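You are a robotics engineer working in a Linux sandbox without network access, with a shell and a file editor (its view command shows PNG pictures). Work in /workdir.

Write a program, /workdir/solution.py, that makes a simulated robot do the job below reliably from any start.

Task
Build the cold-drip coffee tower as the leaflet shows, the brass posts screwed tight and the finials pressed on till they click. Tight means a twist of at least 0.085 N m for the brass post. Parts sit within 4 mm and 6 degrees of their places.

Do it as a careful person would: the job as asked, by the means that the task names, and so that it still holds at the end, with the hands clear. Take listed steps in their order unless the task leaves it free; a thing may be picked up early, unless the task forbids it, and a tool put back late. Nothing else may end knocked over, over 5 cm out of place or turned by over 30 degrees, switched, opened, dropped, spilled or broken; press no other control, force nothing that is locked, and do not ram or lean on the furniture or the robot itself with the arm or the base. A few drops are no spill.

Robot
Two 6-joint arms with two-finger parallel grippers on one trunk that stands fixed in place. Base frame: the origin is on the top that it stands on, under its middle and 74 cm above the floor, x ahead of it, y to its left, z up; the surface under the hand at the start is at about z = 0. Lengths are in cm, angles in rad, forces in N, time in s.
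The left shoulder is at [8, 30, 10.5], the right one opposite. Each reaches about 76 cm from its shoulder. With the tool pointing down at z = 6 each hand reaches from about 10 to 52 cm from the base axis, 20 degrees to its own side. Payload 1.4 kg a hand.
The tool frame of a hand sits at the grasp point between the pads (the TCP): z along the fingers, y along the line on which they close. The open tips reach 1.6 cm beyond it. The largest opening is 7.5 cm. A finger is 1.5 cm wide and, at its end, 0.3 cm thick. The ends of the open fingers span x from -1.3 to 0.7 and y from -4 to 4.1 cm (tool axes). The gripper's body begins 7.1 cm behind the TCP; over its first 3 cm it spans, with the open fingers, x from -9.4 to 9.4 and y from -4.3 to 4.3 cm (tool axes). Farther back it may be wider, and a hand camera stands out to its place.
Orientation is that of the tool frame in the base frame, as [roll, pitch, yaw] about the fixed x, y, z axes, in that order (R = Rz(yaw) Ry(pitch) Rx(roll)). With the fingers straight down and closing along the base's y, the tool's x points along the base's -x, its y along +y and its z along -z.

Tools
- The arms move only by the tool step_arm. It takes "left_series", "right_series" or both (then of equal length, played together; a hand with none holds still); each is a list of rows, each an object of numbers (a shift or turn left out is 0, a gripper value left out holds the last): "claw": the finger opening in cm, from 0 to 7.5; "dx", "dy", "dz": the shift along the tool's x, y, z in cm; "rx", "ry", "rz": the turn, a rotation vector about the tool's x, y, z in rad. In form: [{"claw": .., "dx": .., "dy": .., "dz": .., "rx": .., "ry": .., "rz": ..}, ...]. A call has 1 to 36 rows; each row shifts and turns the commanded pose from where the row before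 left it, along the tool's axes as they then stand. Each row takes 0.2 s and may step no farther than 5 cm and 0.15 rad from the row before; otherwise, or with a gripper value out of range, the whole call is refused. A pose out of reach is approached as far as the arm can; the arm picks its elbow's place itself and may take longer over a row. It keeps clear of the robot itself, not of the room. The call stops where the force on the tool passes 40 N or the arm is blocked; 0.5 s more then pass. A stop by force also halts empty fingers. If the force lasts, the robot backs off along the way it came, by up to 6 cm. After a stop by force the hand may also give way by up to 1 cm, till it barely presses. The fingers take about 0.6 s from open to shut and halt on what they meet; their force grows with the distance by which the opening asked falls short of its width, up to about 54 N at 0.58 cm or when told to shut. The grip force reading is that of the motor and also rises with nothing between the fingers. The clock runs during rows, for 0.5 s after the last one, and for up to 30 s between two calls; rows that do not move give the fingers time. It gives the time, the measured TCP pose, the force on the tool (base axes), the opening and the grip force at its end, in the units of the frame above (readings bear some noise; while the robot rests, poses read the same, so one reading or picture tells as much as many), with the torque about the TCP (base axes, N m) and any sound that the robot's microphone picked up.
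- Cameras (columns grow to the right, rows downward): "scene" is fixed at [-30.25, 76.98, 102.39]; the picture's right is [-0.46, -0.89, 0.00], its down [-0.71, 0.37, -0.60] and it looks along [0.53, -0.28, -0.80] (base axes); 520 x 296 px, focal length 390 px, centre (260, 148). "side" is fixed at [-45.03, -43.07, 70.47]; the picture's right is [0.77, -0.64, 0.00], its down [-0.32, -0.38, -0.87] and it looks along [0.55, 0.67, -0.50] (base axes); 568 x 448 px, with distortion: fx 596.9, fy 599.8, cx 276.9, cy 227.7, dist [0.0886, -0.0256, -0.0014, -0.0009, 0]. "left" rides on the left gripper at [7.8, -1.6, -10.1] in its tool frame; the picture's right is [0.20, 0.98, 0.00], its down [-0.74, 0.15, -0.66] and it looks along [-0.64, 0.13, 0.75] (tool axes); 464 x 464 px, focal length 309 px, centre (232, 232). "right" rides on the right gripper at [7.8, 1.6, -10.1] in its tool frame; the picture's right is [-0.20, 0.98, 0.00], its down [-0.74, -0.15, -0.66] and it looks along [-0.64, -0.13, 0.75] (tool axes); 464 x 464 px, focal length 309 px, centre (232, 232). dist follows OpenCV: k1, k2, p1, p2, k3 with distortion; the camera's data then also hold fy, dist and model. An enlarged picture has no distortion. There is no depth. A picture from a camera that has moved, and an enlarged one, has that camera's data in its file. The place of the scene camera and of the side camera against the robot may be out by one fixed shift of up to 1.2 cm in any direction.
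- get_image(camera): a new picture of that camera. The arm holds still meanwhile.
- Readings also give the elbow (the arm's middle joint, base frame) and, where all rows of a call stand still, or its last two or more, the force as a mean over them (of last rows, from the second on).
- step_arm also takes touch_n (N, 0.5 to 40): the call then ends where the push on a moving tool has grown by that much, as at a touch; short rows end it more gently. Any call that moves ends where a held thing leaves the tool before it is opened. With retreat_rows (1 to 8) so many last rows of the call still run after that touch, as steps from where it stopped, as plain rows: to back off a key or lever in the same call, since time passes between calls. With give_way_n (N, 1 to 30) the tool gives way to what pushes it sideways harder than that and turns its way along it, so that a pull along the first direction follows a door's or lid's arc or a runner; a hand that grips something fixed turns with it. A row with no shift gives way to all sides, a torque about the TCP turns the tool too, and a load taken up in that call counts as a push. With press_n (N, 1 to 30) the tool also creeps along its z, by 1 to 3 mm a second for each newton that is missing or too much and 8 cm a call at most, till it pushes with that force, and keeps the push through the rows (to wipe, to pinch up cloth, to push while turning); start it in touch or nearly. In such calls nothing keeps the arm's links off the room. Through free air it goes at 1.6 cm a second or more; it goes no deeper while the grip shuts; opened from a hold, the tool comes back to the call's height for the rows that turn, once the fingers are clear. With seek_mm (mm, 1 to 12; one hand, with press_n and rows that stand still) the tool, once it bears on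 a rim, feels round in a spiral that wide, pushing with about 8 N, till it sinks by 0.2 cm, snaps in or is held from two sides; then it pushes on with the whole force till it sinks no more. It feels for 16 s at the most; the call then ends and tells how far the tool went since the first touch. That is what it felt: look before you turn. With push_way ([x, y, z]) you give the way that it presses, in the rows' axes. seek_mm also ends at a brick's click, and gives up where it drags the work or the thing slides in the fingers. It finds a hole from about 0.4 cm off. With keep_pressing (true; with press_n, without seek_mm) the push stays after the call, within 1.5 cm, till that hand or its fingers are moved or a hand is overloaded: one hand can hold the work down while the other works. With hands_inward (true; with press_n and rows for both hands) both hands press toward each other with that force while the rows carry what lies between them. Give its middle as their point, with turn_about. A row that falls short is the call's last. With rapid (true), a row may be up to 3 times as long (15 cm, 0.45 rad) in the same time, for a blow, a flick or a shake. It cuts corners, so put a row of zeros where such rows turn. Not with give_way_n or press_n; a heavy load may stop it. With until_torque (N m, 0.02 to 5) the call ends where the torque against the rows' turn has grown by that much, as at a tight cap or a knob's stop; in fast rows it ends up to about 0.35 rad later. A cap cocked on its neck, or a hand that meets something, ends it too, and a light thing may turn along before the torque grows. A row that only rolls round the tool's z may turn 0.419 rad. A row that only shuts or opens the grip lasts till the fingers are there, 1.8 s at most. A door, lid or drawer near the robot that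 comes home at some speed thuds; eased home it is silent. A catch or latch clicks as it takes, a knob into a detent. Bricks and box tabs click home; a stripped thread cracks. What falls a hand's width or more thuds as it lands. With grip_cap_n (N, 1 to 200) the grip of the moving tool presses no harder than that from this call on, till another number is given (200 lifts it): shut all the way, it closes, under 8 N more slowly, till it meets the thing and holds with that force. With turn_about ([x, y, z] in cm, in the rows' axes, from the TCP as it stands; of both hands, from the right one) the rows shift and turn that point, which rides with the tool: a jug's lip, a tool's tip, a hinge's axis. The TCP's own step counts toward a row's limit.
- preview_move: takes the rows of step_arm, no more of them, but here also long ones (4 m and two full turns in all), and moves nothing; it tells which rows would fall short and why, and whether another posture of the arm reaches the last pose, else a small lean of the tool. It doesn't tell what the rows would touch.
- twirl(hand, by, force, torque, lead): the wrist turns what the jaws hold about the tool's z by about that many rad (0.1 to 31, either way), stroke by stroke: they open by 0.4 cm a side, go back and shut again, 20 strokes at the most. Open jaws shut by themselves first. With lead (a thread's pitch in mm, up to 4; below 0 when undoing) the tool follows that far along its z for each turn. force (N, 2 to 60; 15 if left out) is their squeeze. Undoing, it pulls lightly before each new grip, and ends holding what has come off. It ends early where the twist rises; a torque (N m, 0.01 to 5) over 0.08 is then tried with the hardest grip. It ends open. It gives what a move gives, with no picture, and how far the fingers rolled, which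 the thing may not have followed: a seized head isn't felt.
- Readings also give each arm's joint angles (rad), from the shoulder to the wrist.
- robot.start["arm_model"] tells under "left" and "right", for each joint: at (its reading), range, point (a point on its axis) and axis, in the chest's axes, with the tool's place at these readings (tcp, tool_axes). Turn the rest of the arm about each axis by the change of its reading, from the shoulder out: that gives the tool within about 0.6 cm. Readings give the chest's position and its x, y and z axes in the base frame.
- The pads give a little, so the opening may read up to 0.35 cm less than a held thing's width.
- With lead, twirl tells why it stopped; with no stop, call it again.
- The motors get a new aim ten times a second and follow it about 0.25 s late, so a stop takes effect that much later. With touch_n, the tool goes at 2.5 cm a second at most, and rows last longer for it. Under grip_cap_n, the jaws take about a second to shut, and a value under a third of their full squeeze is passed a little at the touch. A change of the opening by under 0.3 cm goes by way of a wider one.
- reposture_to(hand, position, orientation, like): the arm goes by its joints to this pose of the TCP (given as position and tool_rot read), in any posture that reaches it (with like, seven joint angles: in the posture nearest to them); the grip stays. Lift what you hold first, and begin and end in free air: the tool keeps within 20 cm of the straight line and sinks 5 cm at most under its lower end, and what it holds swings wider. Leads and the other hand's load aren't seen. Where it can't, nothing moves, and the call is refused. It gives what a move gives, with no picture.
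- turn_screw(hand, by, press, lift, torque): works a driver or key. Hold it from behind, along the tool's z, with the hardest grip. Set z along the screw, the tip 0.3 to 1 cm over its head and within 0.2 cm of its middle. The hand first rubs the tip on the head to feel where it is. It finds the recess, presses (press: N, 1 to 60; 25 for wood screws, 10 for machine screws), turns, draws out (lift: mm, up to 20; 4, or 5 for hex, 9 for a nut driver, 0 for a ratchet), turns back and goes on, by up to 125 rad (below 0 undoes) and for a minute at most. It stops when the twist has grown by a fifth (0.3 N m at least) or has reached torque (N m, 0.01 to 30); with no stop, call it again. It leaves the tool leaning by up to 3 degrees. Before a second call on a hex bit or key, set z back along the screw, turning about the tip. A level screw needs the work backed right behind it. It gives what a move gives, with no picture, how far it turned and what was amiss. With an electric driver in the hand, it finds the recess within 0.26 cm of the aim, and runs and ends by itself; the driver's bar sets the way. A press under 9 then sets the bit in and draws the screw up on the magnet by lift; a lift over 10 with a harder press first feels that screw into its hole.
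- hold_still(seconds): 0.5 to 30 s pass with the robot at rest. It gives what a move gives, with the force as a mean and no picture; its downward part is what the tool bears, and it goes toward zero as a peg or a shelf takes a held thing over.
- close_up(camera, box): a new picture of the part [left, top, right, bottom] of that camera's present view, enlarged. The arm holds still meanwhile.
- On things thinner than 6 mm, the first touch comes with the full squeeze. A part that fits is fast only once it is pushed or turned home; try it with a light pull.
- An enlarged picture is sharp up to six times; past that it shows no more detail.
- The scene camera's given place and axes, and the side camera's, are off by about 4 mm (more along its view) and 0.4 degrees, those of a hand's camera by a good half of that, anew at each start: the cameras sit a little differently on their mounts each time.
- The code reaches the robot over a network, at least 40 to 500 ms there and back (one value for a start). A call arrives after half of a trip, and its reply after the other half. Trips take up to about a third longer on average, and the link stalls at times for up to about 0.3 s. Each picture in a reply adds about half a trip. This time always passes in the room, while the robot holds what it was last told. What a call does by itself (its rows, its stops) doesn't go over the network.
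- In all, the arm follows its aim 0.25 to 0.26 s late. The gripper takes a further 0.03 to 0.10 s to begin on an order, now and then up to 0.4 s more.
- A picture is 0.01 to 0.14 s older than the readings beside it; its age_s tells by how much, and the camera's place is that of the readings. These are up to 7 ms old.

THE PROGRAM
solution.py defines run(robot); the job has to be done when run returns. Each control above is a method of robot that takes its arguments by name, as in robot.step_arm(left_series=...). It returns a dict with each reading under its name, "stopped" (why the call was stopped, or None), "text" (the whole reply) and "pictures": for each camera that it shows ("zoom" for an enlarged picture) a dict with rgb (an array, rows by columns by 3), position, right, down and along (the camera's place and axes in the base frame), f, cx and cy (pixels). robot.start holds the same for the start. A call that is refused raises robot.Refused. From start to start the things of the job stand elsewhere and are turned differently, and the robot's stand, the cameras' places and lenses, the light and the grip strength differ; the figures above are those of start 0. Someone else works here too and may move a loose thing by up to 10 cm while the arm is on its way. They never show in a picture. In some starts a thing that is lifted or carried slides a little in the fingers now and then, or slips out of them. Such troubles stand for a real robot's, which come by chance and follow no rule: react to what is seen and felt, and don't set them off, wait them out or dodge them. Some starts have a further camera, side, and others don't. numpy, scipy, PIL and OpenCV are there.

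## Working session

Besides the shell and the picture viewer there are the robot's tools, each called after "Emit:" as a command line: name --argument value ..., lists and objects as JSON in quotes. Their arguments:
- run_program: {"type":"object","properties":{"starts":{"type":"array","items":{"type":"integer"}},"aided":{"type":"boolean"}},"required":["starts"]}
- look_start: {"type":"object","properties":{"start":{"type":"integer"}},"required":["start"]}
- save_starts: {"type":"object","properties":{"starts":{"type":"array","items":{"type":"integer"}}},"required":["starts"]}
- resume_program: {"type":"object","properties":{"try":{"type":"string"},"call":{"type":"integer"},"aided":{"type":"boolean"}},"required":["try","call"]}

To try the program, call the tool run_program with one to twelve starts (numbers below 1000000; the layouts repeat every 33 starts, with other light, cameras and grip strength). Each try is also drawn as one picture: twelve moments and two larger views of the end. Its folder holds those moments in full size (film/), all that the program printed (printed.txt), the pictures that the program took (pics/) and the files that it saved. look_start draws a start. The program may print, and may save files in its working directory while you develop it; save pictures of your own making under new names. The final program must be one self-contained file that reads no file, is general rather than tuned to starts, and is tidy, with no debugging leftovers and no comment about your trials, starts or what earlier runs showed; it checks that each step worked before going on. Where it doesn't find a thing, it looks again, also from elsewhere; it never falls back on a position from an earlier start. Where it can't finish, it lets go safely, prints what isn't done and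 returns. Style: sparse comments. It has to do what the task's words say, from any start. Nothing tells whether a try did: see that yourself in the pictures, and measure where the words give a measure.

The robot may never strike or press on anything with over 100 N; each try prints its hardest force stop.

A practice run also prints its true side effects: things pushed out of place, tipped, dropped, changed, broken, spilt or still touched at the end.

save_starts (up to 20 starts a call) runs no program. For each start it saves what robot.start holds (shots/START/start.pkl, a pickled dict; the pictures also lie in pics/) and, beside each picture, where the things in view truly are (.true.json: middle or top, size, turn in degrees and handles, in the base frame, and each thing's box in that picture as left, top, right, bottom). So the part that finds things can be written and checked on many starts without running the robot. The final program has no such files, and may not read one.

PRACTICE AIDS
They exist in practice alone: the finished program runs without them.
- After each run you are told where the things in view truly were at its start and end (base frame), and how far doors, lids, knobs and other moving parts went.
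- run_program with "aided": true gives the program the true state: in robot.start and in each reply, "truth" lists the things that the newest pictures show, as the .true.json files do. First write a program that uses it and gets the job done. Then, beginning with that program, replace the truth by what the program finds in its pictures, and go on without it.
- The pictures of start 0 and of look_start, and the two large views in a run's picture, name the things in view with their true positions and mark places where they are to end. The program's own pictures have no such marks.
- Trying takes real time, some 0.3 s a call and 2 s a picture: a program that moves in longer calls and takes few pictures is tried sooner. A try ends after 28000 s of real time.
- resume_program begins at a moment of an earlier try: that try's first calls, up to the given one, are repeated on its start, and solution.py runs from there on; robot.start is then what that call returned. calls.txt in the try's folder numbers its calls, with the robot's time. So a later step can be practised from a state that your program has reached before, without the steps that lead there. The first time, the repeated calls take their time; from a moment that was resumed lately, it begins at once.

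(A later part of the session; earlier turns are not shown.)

```bash
cd /workdir && cat src/d_see.py src/e_plan.py
```

```text
# ---------------------------------------------------------------- finding things

# log(red / green), log(blue / green) and log(green), each against the table's: the mean and the spread
GLASS, STEEL = ((-0.11, 0.01, -0.28), (0.05, 0.07, 0.35)), ((0.01, -0.08, -0.25), (0.06, 0.16, 0.55))
BRASS, WALNUT = ((0.36, -1.4, -0.55), (0.18, 0.45, 0.45)), ((0.43, -0.48, -0.6), (0.13, 0.16, 0.45))
COLOURS = {
    'base': WALNUT, 'deck': WALNUT, 'brass': BRASS, 'valve': BRASS, 'finial': BRASS, 'filter': STEEL, 'spreader': STEEL,
    'beaker': GLASS, 'narrow': GLASS, 'wide': GLASS, 'lid': ((0.24, -0.44, -0.07), (0.08, 0.14, 0.3)),
    'black': ((0.05, -0.05, -1.8), (0.25, 0.25, 0.5)), 'collar': ((0.03, -0.05, -1.1), (0.1, 0.18, 0.55)),
}
STANDS_AT = {'deck': 1.4, **{kind: place[2] for kind, place in RACK}}
STEP, CELL = 0.3, 16
CORNER = np.array([-10.0, -72.0])
CELLS = np.array(list(itertools.product(range(18), range(35))))
SPOTS = np.c_[CORNER + (CELLS + 0.5) * CELL * STEP, np.full(len(CELLS), 1.0)]


def tint(rgb):
    logs = np.log(rgb + 6)
    return np.stack([logs[..., 0] - logs[..., 1], logs[..., 2] - logs[..., 1], logs[..., 1]], -1)


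def unhidden(X, eye, blocks, margin):
    clear = np.ones(len(X), bool)
    for block, M in blocks:
        A = inverse(M)
        clear[clear] = ~block.hides(apply(A, X[clear]), apply(A, eye), margin)
    return clear


def inner_points(kind):
    _, _, z0, z1, r, _, bore, _ = max(SHAPES[kind], key=lambda s: s[4] * (s[3] - s[2] + s[4] + s[6]))
    if kind == 'valve':
        return np.outer([2, 3.5, 5, 6.5, 7.9, 8.6], UP)
    if z1 - z0 > r:
        return np.c_[circle(0.3 * r, 8), np.linspace(z0, z1, 10)[1:-1]]
    return np.c_[circle((r + max(bore, 0.3 * r)) / 2, 8), np.full(8, z1)]


class Scan:
    """How well each kind of part, standing at each point of the table, fits one picture."""

    def __init__(self, picture, blocks, table, wanted):
        self.picture, self.C, self.table = picture, picture.camera.pose(), table
        eye = self.C[:3, 3]
        pixels = np.stack(np.meshgrid(*[np.arange(0, n, 6) + 3.0 for n in picture.size]), -1)
        clear = unhidden(picture.on_plane(pixels.reshape(-1, 2), 1.0), eye, blocks, 0.2).reshape(pixels.shape[:2])
        self.clear = np.kron(clear, np.ones((6, 6), bool))[:picture.size[1], :picture.size[0]] & picture.known
        self.clear[[0, -1]] = self.clear[:, [0, -1]] = False
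        uv, depth = picture.project(SPOTS, self.C)
        reach = 4 * picture.focal[0] / np.maximum(depth, 5)
        near = (np.abs(uv - picture.size / 2) < picture.size / 2 + reach[:, None]).all(1)
        self.cells = np.flatnonzero(wanted & near & (depth > 5) & (depth < 0.3 * picture.focal[0]))
        self.maps, self.tints = {}, tint(picture.smooth) - table

    def likeness(self, kind, x, y):
        mean, sigma = np.float32(COLOURS[kind])
        return np.exp(-0.3 * (((self.tints[y, x] - mean) / sigma) ** 2).sum(-1))

    def pixels(self, places, offsets):
        K = np.c_[np.diag(self.picture.focal), self.picture.centre]
        K = np.vstack([K, UP]) @ self.C[:3, :3].T
        h = np.float32(K @ (places - self.C[:3, 3]).T)[:, :, None] + np.float32(K @ offsets.T)[:, None]
        depth = np.maximum(h[2], 1)
        return [np.clip(h[k] / depth, 0, self.picture.size[k] - 1).astype(int) for k in (0, 1)]

    def colour(self, kind, places):
        x, y = self.pixels(places, inner_points(kind))
        seen = self.clear[y, x]
        return (self.likeness(kind, x, y) * seen).sum(1) / np.maximum(seen.sum(1), 0.6 * seen.shape[1])

    def scores(self, kind):
        if kind not in self.maps:
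            self.maps[kind] = scores = np.zeros((CELLS.max(0) + 1) * CELL, np.float32)
            grid = np.array(list(itertools.product(range(CELL), repeat=2)))
            for cell in self.cells:
                index = CELLS[cell] * CELL + grid
                places = np.c_[CORNER + index * STEP, np.full(len(index), STANDS_AT.get(kind, 0))]
                colour = self.colour(kind, places)
                likely = colour > 0.2
                if likely.any():
                    scores[tuple(index[likely].T)] = self.edges(kind, places[likely]) * np.sqrt(colour[likely])
        return self.maps[kind]

    def edges(self, kind, places):
        middle = places.mean(0)
        eye = self.C[:3, 3] - middle
        X, way = outline(kind, eye, norm(eye), 0.12 * max(RADIUS[kind], 2) + 0.1)
        shown = ~hidden_by(kind, X, eye) & (norm(X[:, :2], axis=1) > 6 if RADIUS[kind] > 6 else True)
        X, way = X[shown], way[shown]
        along = self.picture.project(middle + X + 0.01 * way, self.C)[0] - self.picture.project(middle + X, self.C)[0]
        scale = 2 ** int(np.clip(np.log2(STEP * self.picture.focal[0] / norm(eye) / 1.6), 0, 2))
        maps = self.picture.edge_maps(scale)
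        x, y = self.pixels(places, X)
        seen = self.clear[y, x]
        strength = maps[direction_bin(along[:, ::-1] * [-1, 1]), np.minimum(y // scale, maps.shape[1] - 1),
                        np.minimum(x // scale, maps.shape[2] - 1)]
        return (strength * seen).sum(1) / np.maximum(seen.sum(1), 0.75 * len(X))

    def peaks(self, kind, count):
        scores = self.scores(kind)
        index = np.argwhere((scores > 0.25) & (scores == cv2.dilate(scores, np.ones((9, 9)))))
        index = index[np.argsort(-scores[tuple(index.T)])[:count]]
        return [at((*(CORNER + i * STEP), STANDS_AT.get(kind, 0))) for i in index]

    def rack_poses(self, members):
        """The best fitting pose of the rack with these (kind, place) on it."""
        maps = {kind: cv2.dilate(self.scores(kind), np.ones((2, 2))) for kind in {kind for kind, _ in members}}
        poses = np.array([at((*peak[:2, 3], 0), yaw) @ at((-place[0], -place[1], 0)) for kind, place in members
                          for peak in self.peaks(kind, 4) for yaw in np.arange(0, 360, 2) * DEG])
        if not len(poses):
            return []
        total = 0
        for kind, place in members:
            index = np.round(((poses @ np.r_[place, 1])[:, :2] - CORNER) / STEP).astype(int)
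            total = total + maps[kind][tuple(np.clip(index, 0, np.array(maps[kind].shape) - 1).T)]
        return [poses[np.argmax(total)]] if total.max() > 0.25 * len(members) else []


# ---------------------------------------------------------------- keeping clear

def surface(kind):
    rings = []
    for x, y, z0, z1, r0, r1, bore, _ in SHAPES[kind]:
        wall = [(r0 + (r1 - r0) * u, z0 + (z1 - z0) * u) for u in np.linspace(0, 1, int(z1 - z0 + 1.9))]
        top = [(r, z1) for r in np.arange(bore, r1 - 0.2, 1.3)]
        rings += [np.c_[[x, y] + circle(r, n), np.full(n, z)] for r, z in wall + top for n in [int(6 * r + 5)]]
    return np.vstack(rings)


def hull_of(kind):
    return Block([(*p, z) for s in SHAPES[kind] for z in s[2:4] for p in s[:2] + circle(s[4] * 1.02, 16)])


SURFACE, HULL = {kind: surface(kind) for kind in SHAPES}, {kind: hull_of(kind) for kind in SHAPES}
PLATES = np.array([(x, y * s, 0.5) for x in range(2, 10) for y in range(20, 41) for s in (1, -1)], float)
MAST_BALLS = np.array([(*p, z, 0.9) for r, z in ((4.7, 1), (4.7, 2.5), (4.7, 4), (3.6, 6), (2.6, 8)) for p in circle(r, 22)]
                      + [(*p, 3.0) for p in np.linspace((1, 0, 8), (-16, 0, 55), 40)] + [(*p, 2.5) for p in MAST[2].samples])
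PROBES = np.array([(0, 0, 8), (9, 0, -11), (-9, 0, -7), (0, 7, 0), (0, -7, 0)], float)
FOLDED = np.array([0, -0.15, -0.85, 1.25, 0, 0])
PARKS = [np.array([swing, *fold, 0, 0]) for swing in np.arange(-105, 106, 15) * DEG
         for fold in (FOLDED[1:4], (-0.2, -0.2, 1.4), (-0.3, 0.15, 1.4), (-0.6, 0.2, 1.3))]
ROOMY, FAR, CRUISE = 1.8, 5.0, 7.4


def robot_points(blocks):
    return np.vstack([apply(M, block.samples) for block, M in blocks])


class Space:
    """What one arm has to keep clear of: the things, the table, the rest of the robot and the fence."""

    def __init__(self, arm, things, robot, fence, spare):
        self.arm, self.side, self.fence, self.spare = arm, arm.side, fence, spare
        self.points = np.vstack([things, robot, MAST_BALLS[:, :3]])
        self.radii = np.r_[np.zeros(len(things)), np.full(len(robot), 2.0), MAST_BALLS[:, 3]]
        self.squares = (self.points ** 2).sum(1)
        self.stand, self.offsets = arm.errors(links(arm.side, arm.q))
        self.to_arm = inverse(self.stand)

    def frames(self, q):
        return [self.stand @ M for M in links(self.side, q + self.offsets)]

    def aim(self, M):
        q = joints_for(self.side, self.to_arm @ M)
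        return None if q is None or leeway(q - self.offsets) < self.spare else q - self.offsets

    def body(self, q):
        """Points on the moving pieces of the arm."""
        pieces = arm_blocks(self.side, self.frames(q), OPEN)
        return robot_points(pieces[:-4] + pieces[-3:])

    def rooms(self, q, width, load=None, ground=0.0):
        """How far the arm and its load, a (kind, pose in the tool's frame), are from things, fence and ground."""
        frames = self.frames(q)
        pieces = arm_blocks(self.side, frames, width)
        hand = pieces[:-4] + ([(HULL[load[0]], frames[6] @ load[1])] if load else [])
        pieces, least = hand + pieces[-3:], FAR
        corners = [apply(M, block.corners) for block, M in pieces]
        beyond = (np.vstack(corners)[:, :2] @ self.fence[:, :2].T + self.fence[:, 2]).max()
        own = np.vstack([self.arm.foot - np.outer(range(-2, 10, 2), UP), apply(frames[1], np.outer(range(4, 28, 3), UP))])
        centres = np.array([M[:3, :3] @ block.centre + M[:3, 3] for block, M in pieces])
        squares = self.squares - 2 * centres @ self.points.T + (centres ** 2).sum(1)[:, None]
        for k, (block, M) in enumerate(pieces):
            near = np.flatnonzero(squares[k] < (block.radius + least + 3) ** 2)
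            if len(near):
                least = min(least, (block.distance((self.points[near] - M[:3, 3]) @ M[:3, :3]) - self.radii[near]).min())
            if k < len(hand):
                least = min(least, block.distance((own - M[:3, 3]) @ M[:3, :3]).min() - 5)
        return np.array([least, 6.5 - beyond, np.vstack(corners[:-3] + corners[-1:])[:, 2].min() - ground])

    def clearance(self, *posture):
        return self.rooms(*posture).min()

    def column(self, M, pivot, heights, plumb):
        """Tool poses and joint angles straight up from M. Above plumb the tool may lean about pivot to stay in reach."""
        way, lean = [], 0.0
        for height in heights:
            while (q := self.aim(pose := raised(about(pivot, -lean * M[:3, 1]) @ M, height))) is None:
                lean += 3 * DEG
                if height <= plumb or lean > 40 * DEG:
                    return None
            way.append((pose, q))
        return way

    def route(self, goal, width, load=None, ground=0.0):
        """A clear path from where the arm stands, as a list of joint angles, or None."""
        def probes(q):
            return apply(links(self.side, q)[6], PROBES)

        def gap(a, b):
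            return norm(a - b, axis=-1).max(-1)

        def spare(q):
            if leeway(q) < min(leeway(start) - 0.02, 0):
                return -1
            needed = np.full(3, ROOMY)
            for rooms, p in ends:
                away = gap(probes(q), p)
                needed = np.minimum(needed, np.maximum(rooms + 0.15 * away, np.minimum(rooms + (0.6 * away, 0, 0), 0.4)) - 0.3)
            return (self.rooms(q, width, load, ground) - needed).min()

        def free(a, b):
            length = sum(itertools.starmap(gap, itertools.pairwise(probes(q) for q in np.linspace(a, b, 5)))) + 1e-6
            if length > 8 and spare((a + b) / 2) < 0:
                return False
            u = 0.5 / length
            while u < 1:
                room = spare(a + u * (b - a))
                if room < 0:
                    return False
                u += (room + 0.9) / length
            return True

        def shortened(path):
            for i, j in sorted(itertools.combinations(range(len(path)), 2), key=lambda pair: pair[0] - pair[1]):
                if j > i + 1 and free(path[i], path[j]):
                    return shortened(path[:i + 1] + path[j:])
            return path

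        start = self.arm.q
        ends = [(self.rooms(q, width, load, ground), probes(q)) for q in (start, goal)]
        if ends[1][0][0] < 0:
            return None
        if free(start, goal):
            return [start, goal]
        rng, trees = np.random.default_rng(0), [[[start]], [[goal]]]
        for turn in range(700):
            tree, other = trees[turn % 2], trees[1 - turn % 2]
            stem = tree[rng.integers(len(tree))] if turn % 3 else [start + rng.random() * (goal - start)]
            q = self.near(stem[-1], rng, 3 + 14 * rng.random())
            if q is None or spare(q) < 0.2:
                continue
            stem = min(tree, key=lambda path: travel(path[-1], q))
            if free(stem[-1], q):
                tree.append(stem + [q])
                link = min(other, key=lambda path: travel(path[-1], q))
                if free(q, link[-1]):
                    path = tree[-1] + link[::-1]
                    return shortened(path[::-1] if turn % 2 else path)
        return None

    def near(self, q, rng, distance):
        """A random pose near that of q, mostly higher up and nearer to the foot."""
        M = self.frames(q)[6]
        inward = unit((self.arm.foot - M[:3, 3]) * [1, 1, 0])
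        shift = distance * (0.55 * rng.normal(size=3) + 0.6 * UP + 0.3 * inward)
        M = at(shift) @ about(M[:3, 3], UP * rng.normal() * distance * 0.025) @ M
        way = self.column(about(M[:3, 3], M[:3, 1] * rng.normal() * distance * 0.015) @ M, M[:3, 3], [0], -1)
        return way and way[0][1]


def leeway(q):
    """How far the joints are from their limits, from a stretched arm and from postures where two axes fall in line."""
    pitch = q[1] + q[2]
    wrist = 2 + UPPER_ARM * np.sin(q[1]) + FOREARM @ (np.cos(pitch), 0, np.sin(pitch)) + WRIST * np.cos(pitch + q[3])
    return min(slack(q), (wrist - 5.8) / 20, 1.41 - abs(q[4]), 0.7 * (q[2] + 1.23))


def travel(a, b):
    return norm((a - b) * [1.3, 1.3, 1, 0.7, 0.6, 0.5])


def paced(side, path, step, turn):
    """Joint angles, one for each row, at most step cm and turn rad apart and slower where a leg begins and ends.

    Each leg of the path is given by its end or by all of its points."""
    rows, last = [], path[0]
    for leg in path[1:]:
        leg = np.vstack([last, leg]) if np.ndim(leg) == 2 else np.linspace(last, leg, 9)
        poses = [links(side, q)[6] for q in leg]
        steps = [max(norm(B[:3, 3] - A[:3, 3]) / step, norm(rotvec(A[:3, :3].T @ B[:3, :3])) / turn, 1e-6)
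                 for A, B in itertools.pairwise(poses)]
        total = sum(steps)
        shares = np.r_[0.5, np.ones(int(total)), 0.5, 0.2] if total > 0.6 else np.ones(1)
        marks = np.cumsum(shares) / shares.sum() * total
        rows += list(np.array([np.interp(marks, np.r_[0, np.cumsum(steps)], angles) for angles in leg.T]).T)
        last = leg[-1]
    return rows
```

```bash
cd /workdir && cat src/f_bench.py
```

```text
# ---------------------------------------------------------------- the bench

class Trouble(Exception):
    """Something did not go as planned."""


class Blocked(Trouble):
    """A move was stopped."""


class Part(Node):
    """A part that is missing, loose, held or built."""

    def __init__(self, est, kind):
        super().__init__(est, kind, np.eye(4), np.ones(6))
        self.state, self.ever_seen, self.matched, self.doubts, self.sharpest, self.fits = 'missing', False, False, 0, np.inf, {}
        self.width, self.way, self.turned, self.sightings = 0.0, None, 0.0, 0

    def middle(self):
        return apply(self.pose(), UP * HEIGHT[self.kind] / 2)


LOOSE_KINDS = ['base', 'deck', 'deck', 'collar', 'lid', *GLASSES, 'spreader', 'filter', 'finial', 'finial', 'finial']
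ALIKE = {kind: family for family in (GLASSES, ('spreader', 'filter')) for kind in family}
BOLTED = ('base', 'deck')
SLIDE = np.array([0.5, 0.04, 0.5, 1.5 * DEG, 7 * DEG, 1.5 * DEG])
REACHED = (SPOTS[:, 0] > -5) & (np.min([norm(SPOTS[:, :2] - foot_of(side)[:2], axis=1) for side in SIDES], 0) < 68)


def trial(picture, M, members, others, blocks, yaw=0):
    """Fits (kind, place) members of a frame near M to one picture, apart from the estimate. Returns outlines and pose."""
    est, picture = Filter(), copy.copy(picture)
    picture.camera = Node(est, 'camera', picture.camera.pose(), np.zeros(6))
    holder = Node(est, 'holder', M, spread(1.5, 0.03, 0.3, yaw))
    nodes = [Node(est, kind, at(place), spread(0.05, 0, 0, 0), holder) for kind, place in members]

    def outlines():
        hiding = others + [(node, node.pose()) for node in nodes]
        return [line for line in (Outline(picture, node, hiding, blocks) for node in nodes) if len(line.uv) >= 8]

    return fit_outlines(est, outlines, (est.x.copy(), est.P.copy()), (4, 3))[0], holder.pose()


def bolt_yaw(picture, part, others, blocks):
    """The turn of the base or a deck at which its three studs or holes fit best, or None if that is not plain."""
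    M, C = part.pose(), picture.camera.pose()
    eye, yaws, scores = C[:3, 3], np.arange(0, 360, 1.5) * DEG, []
    _, _, z0, z1, r, _, _, _ = SHAPES[part.kind][-1]
    if z1 > z0:
        across = unit(np.cross(UP, eye - M[:3, 3]))
        offsets = np.array([s * r * across + z * UP for s in (1, -1) for z in np.linspace(z0 + 0.15, z1 - 0.15, 4)])
        way = np.tile(UP, (8, 1))
    else:
        offsets, way = np.c_[circle(r, 8), np.full(8, z1)], np.c_[circle(1, 8)[:, ::-1] * [-1, 1], np.zeros(8)]
    X = (M[:3, 3] + 5.5 * np.c_[np.cos(yaws), np.sin(yaws), 0 * yaws][:, None] + offsets).reshape(-1, 3)
    uv = picture.project(X, C)[0]
    along = picture.project(X + 0.01 * np.tile(way, (len(yaws), 1)), C)[0] - uv
    seen = picture.inside(uv) & unhidden(X, eye, blocks, 0.2)
    for other, N in others:
        if other is not part:
            seen &= ~hidden_by(other.kind, apply(inverse(N), X), apply(inverse(N), eye))
    x, y = np.clip(uv, 0, picture.size - 1).astype(int).T
    strength = np.where(seen, picture.edge_maps(1)[direction_bin(along[:, ::-1] * [-1, 1]), y, x], 0)
    scores = strength.reshape(3, -1, 8).mean(2).sum(0)
    best = np.argmax(scores)
    rival = scores[np.abs(wrap(yaws[:len(scores)] - yaws[best], 120 * DEG)) > 12 * DEG].max()
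    return yaws[best] if scores[best] > max(0.9, 1.5 * rival) else None


def best_slide(picture, part, blocks):
    """The motion between the fingers, in the tool's frame, after which a held part's outline lies best on edges."""
    M, tool = part.relative(), part.parent.pose()
    C = inverse(tool) @ picture.camera.pose()
    eye = apply(inverse(M), C[:3, 3])
    X, way = outline(part.kind, eye, norm(eye), 0.25)
    shown = ~hidden_by(part.kind, X, eye) & unhidden(apply(tool @ M, X), picture.camera.position(), blocks, 0.1)
    X, way, scale = X[shown], way[shown], 2 ** int(np.log2(picture.focal[0] / 130))
    steps = np.array(list(itertools.product(np.arange(-3.3, 1, 0.15), np.arange(-0.9, 1, 0.15))))
    shifts, maps, best = steps @ [M[:3, 2], np.cross(M[:3, 2], (0, 1, 0))], picture.edge_maps(scale), (0, np.eye(4))
    for angle in np.arange(-24, 25, 2) * DEG:
        turn = about(PINCH, (0, angle, 0))
        here, ahead = (picture.project(apply(turn @ M, points), C)[0] for points in (X, X + 0.01 * way))
        uv = picture.project(apply(turn @ M, X) + shifts[:, None], C)[0]
        x, y = np.moveaxis(np.clip(uv / scale, 0, np.array(maps.shape[:0:-1]) - 1).astype(int), -1, 0)
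        seen = ((uv > 0) & (uv < picture.size)).all(-1)
        strength = maps[direction_bin((ahead - here)[:, ::-1] * [-1, 1]), y, x] * seen
        scores = strength.sum(1) / np.maximum(seen.sum(1), 0.6 * len(X) + 1) - 0.01 * norm(steps, axis=1) - 0.05 * abs(angle)
        if scores.max() > best[0]:
            best = scores.max(), at(shifts[np.argmax(scores)]) @ turn
    return best[1]


class Bench:
    """What is known of the robot and the things, and the ways to move and to look."""

    def __init__(self, robot):
        self.robot, self.est = robot, Filter()
        self.arms = {side: Arm(self.est, side, robot.start) for side in SIDES}
        self.parts = [Part(self.est, kind) for kind in LOOSE_KINDS + [kind for kind, _ in RACK]]
        self.rack, self.base = Part(self.est, 'rack'), self.parts[0]
        self.in_rack = dict(zip(self.parts[len(LOOSE_KINDS):], RACK))
        self.cameras, self.views, self.table, self.rests, self.clicked = {}, {}, {}, [], False
        for name, data in robot.start['pictures'].items():
            self.add_camera(name, data)
        self.unseen = np.ones(len(SPOTS))
        self.rng = np.random.default_rng(0)
        self.known_free = [(x, 30 * s) for x in (-14, 6) for s in (1, -1)]
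        self.known_free += [p for arm in self.arms.values() for p in arm.foot[:2] + circle(6, 8)]
        self.known_free += [p for arm in self.arms.values() for p in arm.position()[:2] + circle(4, 8)]

    def add_camera(self, name, data):
        if name in SIDES:
            local, sigma = inverse(self.arms[name].reading) @ camera_pose(data), [0.15, 0.15, 0.3, 0.005, 0.004, 0.004]
        else:
            local, sigma = camera_pose(data), spread(0.9, 0.9, 0.4, 0.4)
        self.cameras[name] = Node(self.est, 'camera', local, sigma, self.arms.get(name))
        self.views[name] = Picture(self.cameras[name], data)

    def known(self):
        return [part for part in self.parts if part.state != 'missing']

    def missing(self):
        return [part for part in self.parts if part.state == 'missing']

    def blocks(self):
        return [piece for arm in self.arms.values() for piece in arm.blocks()] + [(block, np.eye(4)) for block in MAST]

    def other(self, arm):
        return self.arms['left' if arm.side == 'right' else 'right']

    # -------- moving

    def space(self, arm, without=(), alone=False, spare=0.06, coming=()):
        """What the arm has to keep clear of; if alone, the other arm is taken to have made way."""
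        things = [part for part in self.parts + [self.rack] if part.ever_seen and part.state != 'held']
        points = [apply(part.pose(), SURFACE[part.kind]) for part in things if part not in without]
        other = self.other(arm)
        robot = robot_points(zip(LINK_BLOCKS[:3], links(other.side, FOLDED)) if alone else other.blocks())
        discs = [part.position()[:2] + circle(max(RADIUS[part.kind], 4), 8) for part in things]
        fence = ConvexHull(np.vstack(discs + [self.known_free])).equations
        return Space(arm, np.vstack([*points, *self.rests, *coming, PLATES]), robot, fence, spare)

    def ground(self):
        """The height to travel above, since things may have been moved or not yet found."""
        return max([CRUISE] + [HEIGHT[part.kind] + STANDS_AT.get(part.kind, 0) for part in self.missing()])

    def call(self, name, **arguments):
        reply = getattr(self.robot, name)(**arguments)
        self.clicked |= any('heard' in line and ('snap' in line or 'click' in line) for line in reply['text'].splitlines())
        for arm in self.arms.values():
            arm.read(reply)
        return reply

    def play(self, arm, path, step=4.3, turn=0.135, claw=None, free=True, rest=0, **options):
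        """Moves through the joint angles of path. Returns why it was stopped, if that was asked for by options."""
        rows = arm.rows(paced(arm.side, [arm.q] + list(path), step, turn)) + [{'dx': 0.0}] * rest
        if claw is not None:
            rows[0]['claw'] = float(claw)
        for chunk in np.array_split(np.array(rows), (len(rows) + 35) // 36):
            reply = self.call('step_arm', **{arm.side + '_series': list(chunk)}, **options)
            if reply['stopped'] or 'out of reach' in reply['text']:
                arm.lose_command()
                self.check_load(arm)
                if options and reply['stopped']:
                    return reply['stopped']
                raise Blocked(f'the {arm.side} arm was stopped: {reply["stopped"] or "out of reach"}')
        self.check_load(arm)
        if free and norm((arm.reading - arm.expected)[:3, 3]) < (1.0 if arm.free_moves > 1 else 2.5):
            arm.learn_command()
        return None

    def check_load(self, arm):
        part = arm.load
        if part and arm.width < 0.5 * part.width:
            where = part.position()
            arm.load, part.state = None, 'missing'
            part.reset(None, at((*where[:2], 0)), spread(5, 0.03, 0.3, 0))
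            raise Trouble(f'the {part.kind} slipped out of the fingers')

    def claw(self, arm, opening, force=None):
        self.call('step_arm', **{arm.side + '_series': [{'claw': float(opening)}]}, **({'grip_cap_n': force} if force else {}))

    def follow(self, arm, poses, step=1.5, turn=0.1, **options):
        """Moves the tool through true poses, on straight lines."""
        path, A = [], arm.pose()
        for B in poses:
            count = int(max(norm((B - A)[:3, 3]) / step, norm(rotvec(A[:3, :3].T @ B[:3, :3])) / turn) * 2) + 1
            path += [arm.aim(between(A, B, u)) for u in np.linspace(0, 1, count + 1)[1:]]
            A = B
        if any(q is None or slack(q) < -0.01 for q in path):
            raise Trouble(f'a pose is out of the {arm.side} arm\'s reach')
        return self.play(arm, [np.array(path)], step, turn, **options)

    def go(self, arm, goal, opening=None):
        """Moves to the joint angles goal by a clear way."""
        load = arm.load and (arm.load.kind, arm.load.relative())
        path = self.space(arm).route(goal, opening or arm.width, load, self.ground())
        if path is None:
            raise Trouble(f'no clear way for the {arm.side} arm')
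        if opening and opening < arm.width - 1:
            self.claw(arm, opening)
        self.play(arm, path[1:], claw=opening)

    def make_way(self, arm, points):
        """Parks the arm away from these points, unless it is well away from them."""
        def room(q):
            return tree.query(space.body(q), distance_upper_bound=18)[0].min().clip(0, 18)

        space, tree = self.space(arm), KDTree(points)
        present = room(arm.q)
        if present > 12:
            return
        goals = [(room(q), q) for q in PARKS if space.clearance(q, arm.width, None, self.ground()) > ROOMY]
        goals = [(travel(q, arm.q) - 5 * np.log1p(gap), q) for gap, q in goals if gap > 1.1 * present]
        for _, q in sorted(goals, key=lambda goal: goal[0])[:4]:
            with contextlib.suppress(Trouble):
                return self.go(arm, q)

    # -------- looking

    def snap(self, name, box=None):
        if box is None:
            return self.robot.get_image(camera=name)['pictures'][name]
        return self.robot.close_up(camera=name, box=[int(round(edge)) for edge in box])['pictures']['zoom']

    def look(self, arm, points=None):
        """Looks with a hand's camera, at all that it sees or closely at these points."""
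        box = None
        if points is not None:
            view = self.views[arm.side]
            uv = np.clip(view.project(points)[0], 0, view.size)
            size = np.clip(np.ptp(uv, axis=0).max(), view.size.min() / 2.5, view.size.min())
            corner = np.clip((uv.min(0) + uv.max(0) - size) / 2, 0, view.size - size)
            box = np.r_[corner, corner + size] if size < 0.8 * view.size.min() else None
        data = self.snap(arm.side, box)
        if arm.side not in self.cameras:
            self.add_camera(arm.side, data)
        return self.study(arm.side, data)

    def overview(self, name, weights):
        """Looks over the table in enlarged pictures of a fixed camera."""
        view = self.views[name]
        uv, depth = view.project(SPOTS + 2 * UP)
        wanted = view.inside(uv, 0) & (weights > 0.05 * weights.max()) & (depth > 10)
        if not wanted.any():
            return
        size = view.size / np.clip(np.median(depth[wanted]) / view.focal[0] / 0.14, 1.5, 4)
        low, high = np.maximum(uv[wanted].min(0) - 12, 0), np.minimum(uv[wanted].max(0) + 12, view.size)
        low = np.minimum(low, view.size - size)
        edges = [np.linspace(a, max(a, b - n), int(max(b - a - n, 0) / (n - 3) + 1.8)) for a, b, n in zip(low, high, size)]
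        boxes = [np.r_[corner, corner + size] for corner in map(np.array, itertools.product(*edges))]
        tiles = [self.snap(name, box) for box in boxes if ((uv[wanted] > box[:2]) & (uv[wanted] < box[2:])).all(1).any()]
        if tiles:
            self.study(name, stitched(tiles))

    def study(self, name, data):
        """Corrects the estimate by a picture and finds in it what is missing or has moved. Returns the outlines by part."""
        picture, est, blocks, known = Picture(self.cameras[name], data), self.est, self.blocks(), self.known()
        eye = picture.camera.position()
        coarseness = {part: norm(part.middle() - eye) / picture.focal[0] for part in known}
        if name in SIDES and self.arms[name].load:
            self.notice_slide(picture, self.arms[name].load, blocks)
        before, sure = (est.x.copy(), est.P.copy()), self.sure_of(picture.camera)
        lines = track(est, [(picture, part) for part in known if coarseness[part] < 0.3], known, blocks)
        plain, rejected = [line for line in lines if len(line.uv) > 0.7 * line.whole], False
        if not sure and sum(line.quality > 0.6 for line in lines) < max(2, 0.5 * len(plain)):
            est.x, est.P = before
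            rejected = len(known) > 2
        for part in self.parts:
            part.matched = not rejected and any(line.part is part and line.quality >= 0.42 for line in lines)
            part.sightings += part.matched
        if rejected:
            return {}
        for line in plain:
            if line.part.state == 'loose' and coarseness[line.part] < 0.2:
                line.part.doubts = 0 if line.part.matched else line.part.doubts + 1
        if any(part.matched for part in self.in_rack):
            for part in self.in_rack:
                part.doubts = 0
        wanted = [part for part in self.parts if part.state == 'missing' or any(line.part is part for line in plain) and part.doubts]
        if wanted:
            self.discover(name, picture, wanted, blocks)
        for part in self.known():
            if part.state == 'loose' and part.doubts > 1:
                self.lose(part)
            elif part.state == 'loose' and part.matched and (part.kind in ALIKE or part.kind in BOLTED):
                self.identify(picture, part, blocks)
        return {line.part: line for line in lines}

    def notice_slide(self, picture, part, blocks):
        """Lets a held part have slid in the fingers if that fits the picture better."""
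        x, P, qualities = self.est.x, self.est.P, []
        for sigma in (0 * SLIDE, SLIDE):
            self.est.x, self.est.P = x.copy(), P.copy()
            part.loosen(sigma, at(PINCH))
            qualities.append(sum(line.quality for line in track(self.est, [(picture, part)], self.known(), blocks)))
        self.est.x, self.est.P = x, P
        if qualities[1] > qualities[0] + 0.04:
            part.loosen(SLIDE, at(PINCH))

    def doubt(self, part):
        part.doubts += 1
        if part.doubts > 1:
            self.lose(part)

    def sure_of(self, camera):
        J = camera.jacobian()[3:]
        return np.trace(J @ self.est.P @ J.T) < (1.5 * DEG) ** 2

    def lose(self, part):
        for member in self.in_rack if part in self.in_rack else [part]:
            member.state, member.doubts, member.sharpest, member.way = 'missing', 0, np.inf, None
            member.ever_seen = member.sightings > 1
        self.unseen = np.maximum(self.unseen, 1 if part.ever_seen else 0.3)

    def discover(self, name, picture, wanted, blocks):
        def others():
            return [(part, part.pose()) for part in self.known() if part not in wanted]

        eye, (uv, depth) = picture.camera.position(), picture.project(SPOTS)
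        shown = picture.inside(uv, 12) & (depth > 5) & REACHED
        shown[shown] = unhidden(SPOTS[shown], eye, blocks, 1.0)
        tints = tint(picture.smooth[tuple(uv[shown].astype(int).T[::-1])])
        tints = tints[(np.abs(tints[:, :2] - (0.08, -0.25)) < 0.15).all(1)]
        if len(tints) > 15:
            self.table[name] = np.median(tints, 0)
        if name not in self.table:
            return
        scan, found = Scan(picture, blocks, self.table[name], REACHED), []
        racked = [part for part in self.in_rack if part in wanted]
        members = [self.in_rack[part] for part in racked]
        for M in scan.rack_poses(members) if racked else []:
            lines, M = trial(picture, M, members, others(), blocks, 5)
            if sum(line.quality > 0.6 for line in lines) >= max(0.55 * len(members), 1):
                self.rack.reset(None, M, spread(3, 0.03, 0.2, 5))
                self.rack.ever_seen = True
                for part in racked:
                    part.reset(self.rack, at(self.in_rack[part][1]), spread(0.08, 0.04, 0.6, 0))
                    part.state = 'loose'
                found += racked
                wanted = [part for part in wanted if part not in racked]
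        sightings = []
        for kind in {kind for part in wanted if part not in self.in_rack for kind in ALIKE.get(part.kind, [part.kind])}:
            for peak in scan.peaks(kind, 7 if kind == 'finial' else 4):
                score = scan.scores(kind)[tuple(np.round((peak[:2, 3] - CORNER) / STEP).astype(int))]
                lines, M = trial(picture, peak, [(kind, (0, 0, 0))], others(), blocks)
                if lines and lines[0].quality > 0.58 and lines[0].quality + score > 1.13 and len(lines[0].uv) > 0.55 * lines[0].whole:
                    sightings.append((lines[0].quality + score + (kind in BOLTED), kind, M))
        for _, kind, M in sorted(sightings, key=lambda sighting: -sighting[0]):
            fitting = [part for part in wanted if part not in self.in_rack and kind in ALIKE.get(part.kind, [part.kind])]
            taken = any(norm((N - M)[:2, 3]) < RADIUS[kind] + RADIUS[part.kind] - 0.5 for part, N in others() if part.state == 'loose')
            lines = trial(picture, M, [(kind, (0, 0, 0))], others(), blocks)[0] if fitting and not taken else []
            if lines and len(lines[0].uv) > 0.55 * lines[0].whole:
                part = min(fitting, key=lambda part: norm((part.pose() - M)[:2, 3]) if part.ever_seen else 12 + (part.kind != kind))
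                if part.state == 'missing' or norm((part.pose() - M)[:2, 3]) < 15:
                    part.reset(None, at(M[:3, 3], yaw_of(part.pose())), spread(3, 0.03, 0.3, 0))
                    part.state, part.sharpest, part.fits = 'loose', np.inf, {kind: 1e-3}
                    self.relabel(part)
                    found.append(part)
                    wanted = [other for other in wanted if other is not part]
        for part in found:
            part.ever_seen, part.matched, part.doubts = True, True, 0
        if found:
            track(self.est, [(picture, part) for part in found], self.known(), blocks, search=False)
        self.unseen[shown] *= 0.6
        shown &= picture.inside(uv, 3 * picture.focal[0] / np.maximum(depth[:, None], 5))
        shown[shown] = unhidden(SPOTS[shown], eye, blocks, 2.5)
        for part, M in others():
            shown[shown] = ~hidden_by(part.kind, apply(inverse(M), SPOTS[shown]), apply(inverse(M), eye), -1.0)
        self.unseen[shown] *= np.interp(norm(SPOTS[shown] - eye, axis=1) / picture.focal[0], (0.15, 0.3), (0.12, 1))

    def identify(self, picture, part, blocks):
        """Tells parts that look alike apart, and finds the turn of studs and holes, in the sharpest picture so far."""
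        coarseness = max(norm(part.middle() - picture.camera.position()) / picture.focal[0], 0.06)
        if coarseness > 0.8 * part.sharpest:
            return
        others = [(other, other.pose()) for other in self.known() if other is not part]
        if part.kind in BOLTED:
            yaw = bolt_yaw(picture, part, others, blocks) if coarseness < 0.2 else None
            if yaw is not None:
                turn = wrap(yaw - yaw_of(part.pose()), 120 * DEG)
                if part.sharpest == np.inf or abs(turn) > 3 * DEG:
                    part.reset(None, part.pose() @ at((0, 0, 0), turn), spread(1, 0.03, 0.3, 2.5))
                    track(self.est, [(picture, part)], self.known(), blocks, search=False)
                part.sharpest = coarseness
            return
        fits = {kind: trial(picture, part.pose(), [(kind, (0, 0, 0))], others, blocks)[0] for kind in ALIKE[part.kind]}
        if all(lines and len(lines[0].uv) > 0.7 * lines[0].whole for lines in fits.values()):
            part.sharpest, part.fits = coarseness, {kind: lines[0].quality / coarseness for kind, lines in fits.items()}
            self.relabel(part)

    def relabel(self, part):
        family = [other for other in self.parts if other.kind in ALIKE.get(part.kind, ()) and other.state in ('loose', 'missing')]
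        kinds = [other.kind for other in family]
        gains = [[other.fits.get(kind, 0) for kind in kinds] for other in family]
        for other, k in zip(family, linear_sum_assignment(gains, maximize=True)[1] if family else []):
            if other.kind != kinds[k]:
                other.kind = kinds[k]
                other.loosen(spread(0.5, 0, 0, 0))

    def likely(self):
        """How likely a missing part is at each spot of the table."""
        def near(parts, reach):
            around = np.array([part.position()[:2] for part in parts] or [(35, 0)])
            weights = REACHED * (np.exp(-(norm(SPOTS[:, None, :2] - around, axis=2).min(1) / reach) ** 2) + 0.01)
            return weights / weights.sum()

        weights = sum(near([part], 14) if part.ever_seen else near(self.known(), 22) for part in self.missing() or [self.base])
        for part in self.known():
            weights *= norm((SPOTS - part.position())[:, :2], axis=1) > RADIUS[part.kind] + 2 * (part in self.in_rack) + 1
        return 200 * weights * self.unseen

    def peek(self, arms, points, weights, farthest=60):
        """Takes a hand's camera to where it sees most of the weighted points, and looks."""
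        def gain(arm, space, q, blocks):
            frames = space.frames(q)
            C = frames[6] @ self.cameras[arm.side].relative()
            uv, depth = self.views[arm.side].project(points, C)
            distance = norm(points - C[:3, 3], axis=1)
            shown = self.views[arm.side].inside(uv, 30) & (depth > 13) & (distance < farthest)
            if blocks is None:
                shown &= uv[:, 1] < 0.62 * self.views[arm.side].size[1]
            else:
                shown[shown] = unhidden(points[shown], C[:3, 3], arm_blocks(arm.side, frames, arm.width) + blocks, 0.6)
            return weights[shown] @ (1.4 - distance[shown] / farthest) / (1 + 0.1 * travel(q, arm.q))

        choices, ground, weights = [], self.ground(), np.ones(len(points)) if weights is None else weights
        for arm in arms:
            space, goals = self.space(arm), []
            for a, r, z, turn, lean in self.rng.uniform((-2, 17, 12, -1.4, -0.1), (2, 36, 30, 1.4, 0.6), (500, 5)):
                goals.append(space.aim(hand_pose(arm.foot * [1, 1, 0] + rz(a) @ (r, 0, z), a + turn, lean)))
            goals = sorted((q for q in goals if q is not None), key=lambda q: -gain(arm, space, q, None))
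            clear = itertools.islice((q for q in goals if space.clearance(q, arm.width, None, ground) > ROOMY + 0.5), 8)
            blocks = self.other(arm).blocks() + [(block, np.eye(4)) for block in MAST]
            choices += [(gain(arm, space, q, blocks), arm, q) for q in clear]
        for _, arm, q in sorted(choices, key=lambda choice: -choice[0])[:4]:
            try:
                self.go(arm, q)
            except Trouble:
                continue
            return self.look(arm)
        return {}

    def search(self, done, patience=26):
        """Looks from one place after another till done(). Tells whether it came to that."""
        fixed = [name for name in self.cameras if name not in SIDES]
        for attempt in range(patience):
            if done():
                return True
            if attempt % 6 == 4:
                self.overview(fixed[(attempt // 6 + 1) % len(fixed)], self.likely())
            else:
                self.peek([arm for arm in self.arms.values() if not arm.load], SPOTS, self.likely())
        return done()

    def survey(self):
        """Finds all the parts and learns the errors of both arms."""
        for arm in self.arms.values():
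            self.play(arm, [arm.q - (0, 0.22, 0, 0, 0, 0)], claw=OPEN)
        for name in self.cameras:
            if name not in SIDES and len(self.known()) < 10:
                self.overview(name, REACHED * (SPOTS[:, 0] < 66))
        for arm in self.arms.values():
            self.look(arm)
        for _ in range(2):
            for arm in self.arms.values():
                known, spots = [part.middle() for part in self.known()], self.likely() * bool(self.missing())
                self.peek([arm], np.vstack([SPOTS] + known), np.r_[spots, np.full(len(known), 0.3 if self.sure_of(arm) else 5)], 70)
        self.search(lambda: not self.missing(), 14)
```

```bash
cd /workdir && cat src/g_grip.py
```

```text
# ---------------------------------------------------------------- grips and places

# the height of the fingertips over the part's bottom, and its width between them
GRIPS = {
    'brass': (6.4, 1.7), 'black': (6.4, 1.7), 'valve': (7.55, 0.98), 'finial': (0.45, 1.8), 'filter': (2.85, 1.08),
    'collar': (0.8, 5.6), 'spreader': (0.8, 4.8), 'lid': (0.8, 5.8), 'beaker': (6.2, 5.6), 'narrow': (3.7, 4.8),
    'wide': (4.3, 5.8), 'deck': (0.15, 5.2),
}
# heights over the seat: where the part enters something, where it is let go, where it is free; and how far the fingers open
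SEATS = {
    'brass': ([0.82], 0, 6.7, 1.6), 'beaker': ([1.15], 0, 14.0, 0.9), 'collar': ([0.7], 0, 7.3, 0.9),
    'deck': ([2.6], 0, 4.6, 2.0), 'narrow': ([1.55], 0, 5.0, 1.6), 'filter': ([4.8], 0.8, 6.6, 0.6),
    'spreader': ([0.7], 0, 2.8, 1.4), 'black': ([1.6], 0, 6.0, 1.4), 'finial': ([1.2], 0.2, 3.3, 1.4),
    'wide': ([1.75], 0, 5.0, 1.4), 'valve': ([1.7], 0, 7.9, 1.4), 'lid': ([3.2, 0.7], 0, 4.8, 1.4),
}
TIPS = [(-0.6, 0, 1.6), (0.7, 0, 1.6)]
LEANS = np.array([-8, 0, 4, 10, 16, 22, 28, 34, 40, 45, 50, 56]) * DEG
HEADINGS = np.arange(0, 360, 6) * DEG
HOVER, THREAD, TOUCH, TIGHT = 0.45, 0.33, 8, 2.5


def grip_of(kind, lean, side=0):
    """The tool's pose in the frame of the part. A deck is held by its rim and its middle hole, on either side."""
    M = hand_pose((0, 0, 0), 0, lean)
    return at((-apply(M, PINCH)[0], 4.5 * side, GRIPS[kind][0] - apply(M, TIPS)[:, 2].min())) @ M


def grips_of(kind):
    if kind == 'deck':
        return [(lean, grip_of(kind, lean, side)) for lean in LEANS[1:] for side in (1, -1)]
    return [(lean, grip_of(kind, lean)) for lean in LEANS]


class Place:
    """Where a part rests, given in a parent's frame, and the way up from there."""

    def __init__(self, kind, parent, offset, way=None):
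        self.kind, self.parent, self.offset = kind, parent, np.array(offset, float)
        self.entries, self.floor, self.top, gap = self.way = way or SEATS[kind]
        self.opening, self.plumb = min(GRIPS[kind][1] + gap, OPEN), self.entries[0] + HOVER + 0.1

    def point(self):
        M = self.parent.pose() if self.parent else np.eye(4)
        return np.r_[apply(M, self.offset + UP * self.entries[-1])[:2], apply(M, self.offset)[2]]

    def heights(self):
        stages = np.linspace(self.floor, self.plumb, int(self.plumb / 2) + 2), np.linspace(self.plumb, self.top, int(self.top / 2) + 2)
        return np.r_[stages[0], stages[1][1:]]


def open_way(kind, z, depth):
    """The way up from a place that is not on the tower."""
    return [depth], 0, max(CRUISE + ROOMY - z, HEIGHT[kind] - GRIPS[kind][0] + ROOMY), 2.4


def place_of(part):
    return Place(part.kind, part, (0, 0, 0), part.way or open_way(part.kind, part.position()[2], 1.7 if part.parent else 0.3))


class Station:
    """One way for a hand to hold a part at a place and to rise from it."""

    def __init__(self, space, place, heading, grip, point=None, whim=0.0):
        self.space, self.arm, self.place, self.heading, self.grip = space, space.arm, place, heading, grip
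        point, self.heights = place.point() if point is None else point, place.heights()
        M = at(point, heading - heading_of(grip)) @ grip
        self.way, self.cost = space.column(M, point, self.heights, place.plumb), np.inf
        if self.way:
            self.poses, self.top = [pose for pose, _ in self.way], self.way[-1][1]
            q = self.way[0][1]
            self.leeway = min(leeway(q) for height, (_, q) in zip(self.heights, self.way) if height <= place.plumb)
            self.cost = (5 * max(0.2 - self.leeway, 0) + 0.25 * (q[4] ** 2 + q[5] ** 2) + (norm((point - self.arm.foot)[:2]) / 50) ** 2
                         + norm(rotvec(M[:3, :3].T @ self.poses[-1][:3, :3])) + TIGHT * (self.leeway < 0.08) + whim)
            if place.kind == 'finial' and place.way is SEATS['finial']:
                self.cost += 20 * max(0.06 - slack(pushing(q, space.frames(q), point, 18)), 0)

    def rooms(self):
        rooms = []
        for height, (_, q) in zip(self.heights, self.way or []):
            load = (self.place.kind, inverse(self.grip)) if height > self.place.plumb + 0.5 else None
            rooms.append(self.space.clearance(q, self.place.opening, load))
            if rooms[-1] < -0.1:
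                break
        return np.array(rooms or [-1])

    def price(self):
        """The cost, with that of passing close to things."""
        least, short = self.rooms.min(), np.maximum(1.4 - self.rooms, 0) ** 2
        return self.cost + 2 * short.mean() + 2 * short.max() + TIGHT * (least < 0.3) if least > 0.05 else np.inf

    def pose_at(self, height):
        k = np.interp(height, self.heights, range(len(self.heights)))
        return between(self.poses[int(k)], self.poses[int(np.ceil(k))], k % 1)

    def tight(self):
        return self.leeway < 0.08 or self.rooms.min() < 0.3


def stations(space, place, grip, headings, whim):
    """Those that are in reach, by their number among the headings."""
    point = place.point()
    facing = (np.abs(wrap(headings - bearing(space.side, point))) < 2.3) & (norm(point - space.arm.foot) < 80)
    found = {k: Station(space, place, headings[k], grip, point, whim()) for k in np.flatnonzero(facing)}
    return {k: station for k, station in found.items() if station.way}


def best_of(group, limit=np.inf):
    """The station with the least price, if that is under the limit."""
    best = None
    for station in sorted(group, key=lambda station: station.cost):
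        if station.cost < limit and station.price < limit:
            best, limit = station, station.price
    return best


def best_pair(options):
    """Of (extra cost, stations to take at, stations to set down at) options, the cheapest two stations, or None."""
    best, least = None, np.inf
    options = [(extra + min(s.cost for s in starts), extra, starts, ends) for extra, starts, ends in options if starts and ends]
    for bound, extra, starts, ends in sorted(options, key=lambda option: option[0] + min(s.cost for s in option[3])):
        end = best_of(ends, least - bound)
        start = end and best_of(starts, least - extra - end.price)
        if start:
            best, least = (start, end), extra + start.price + end.price
    return best
```

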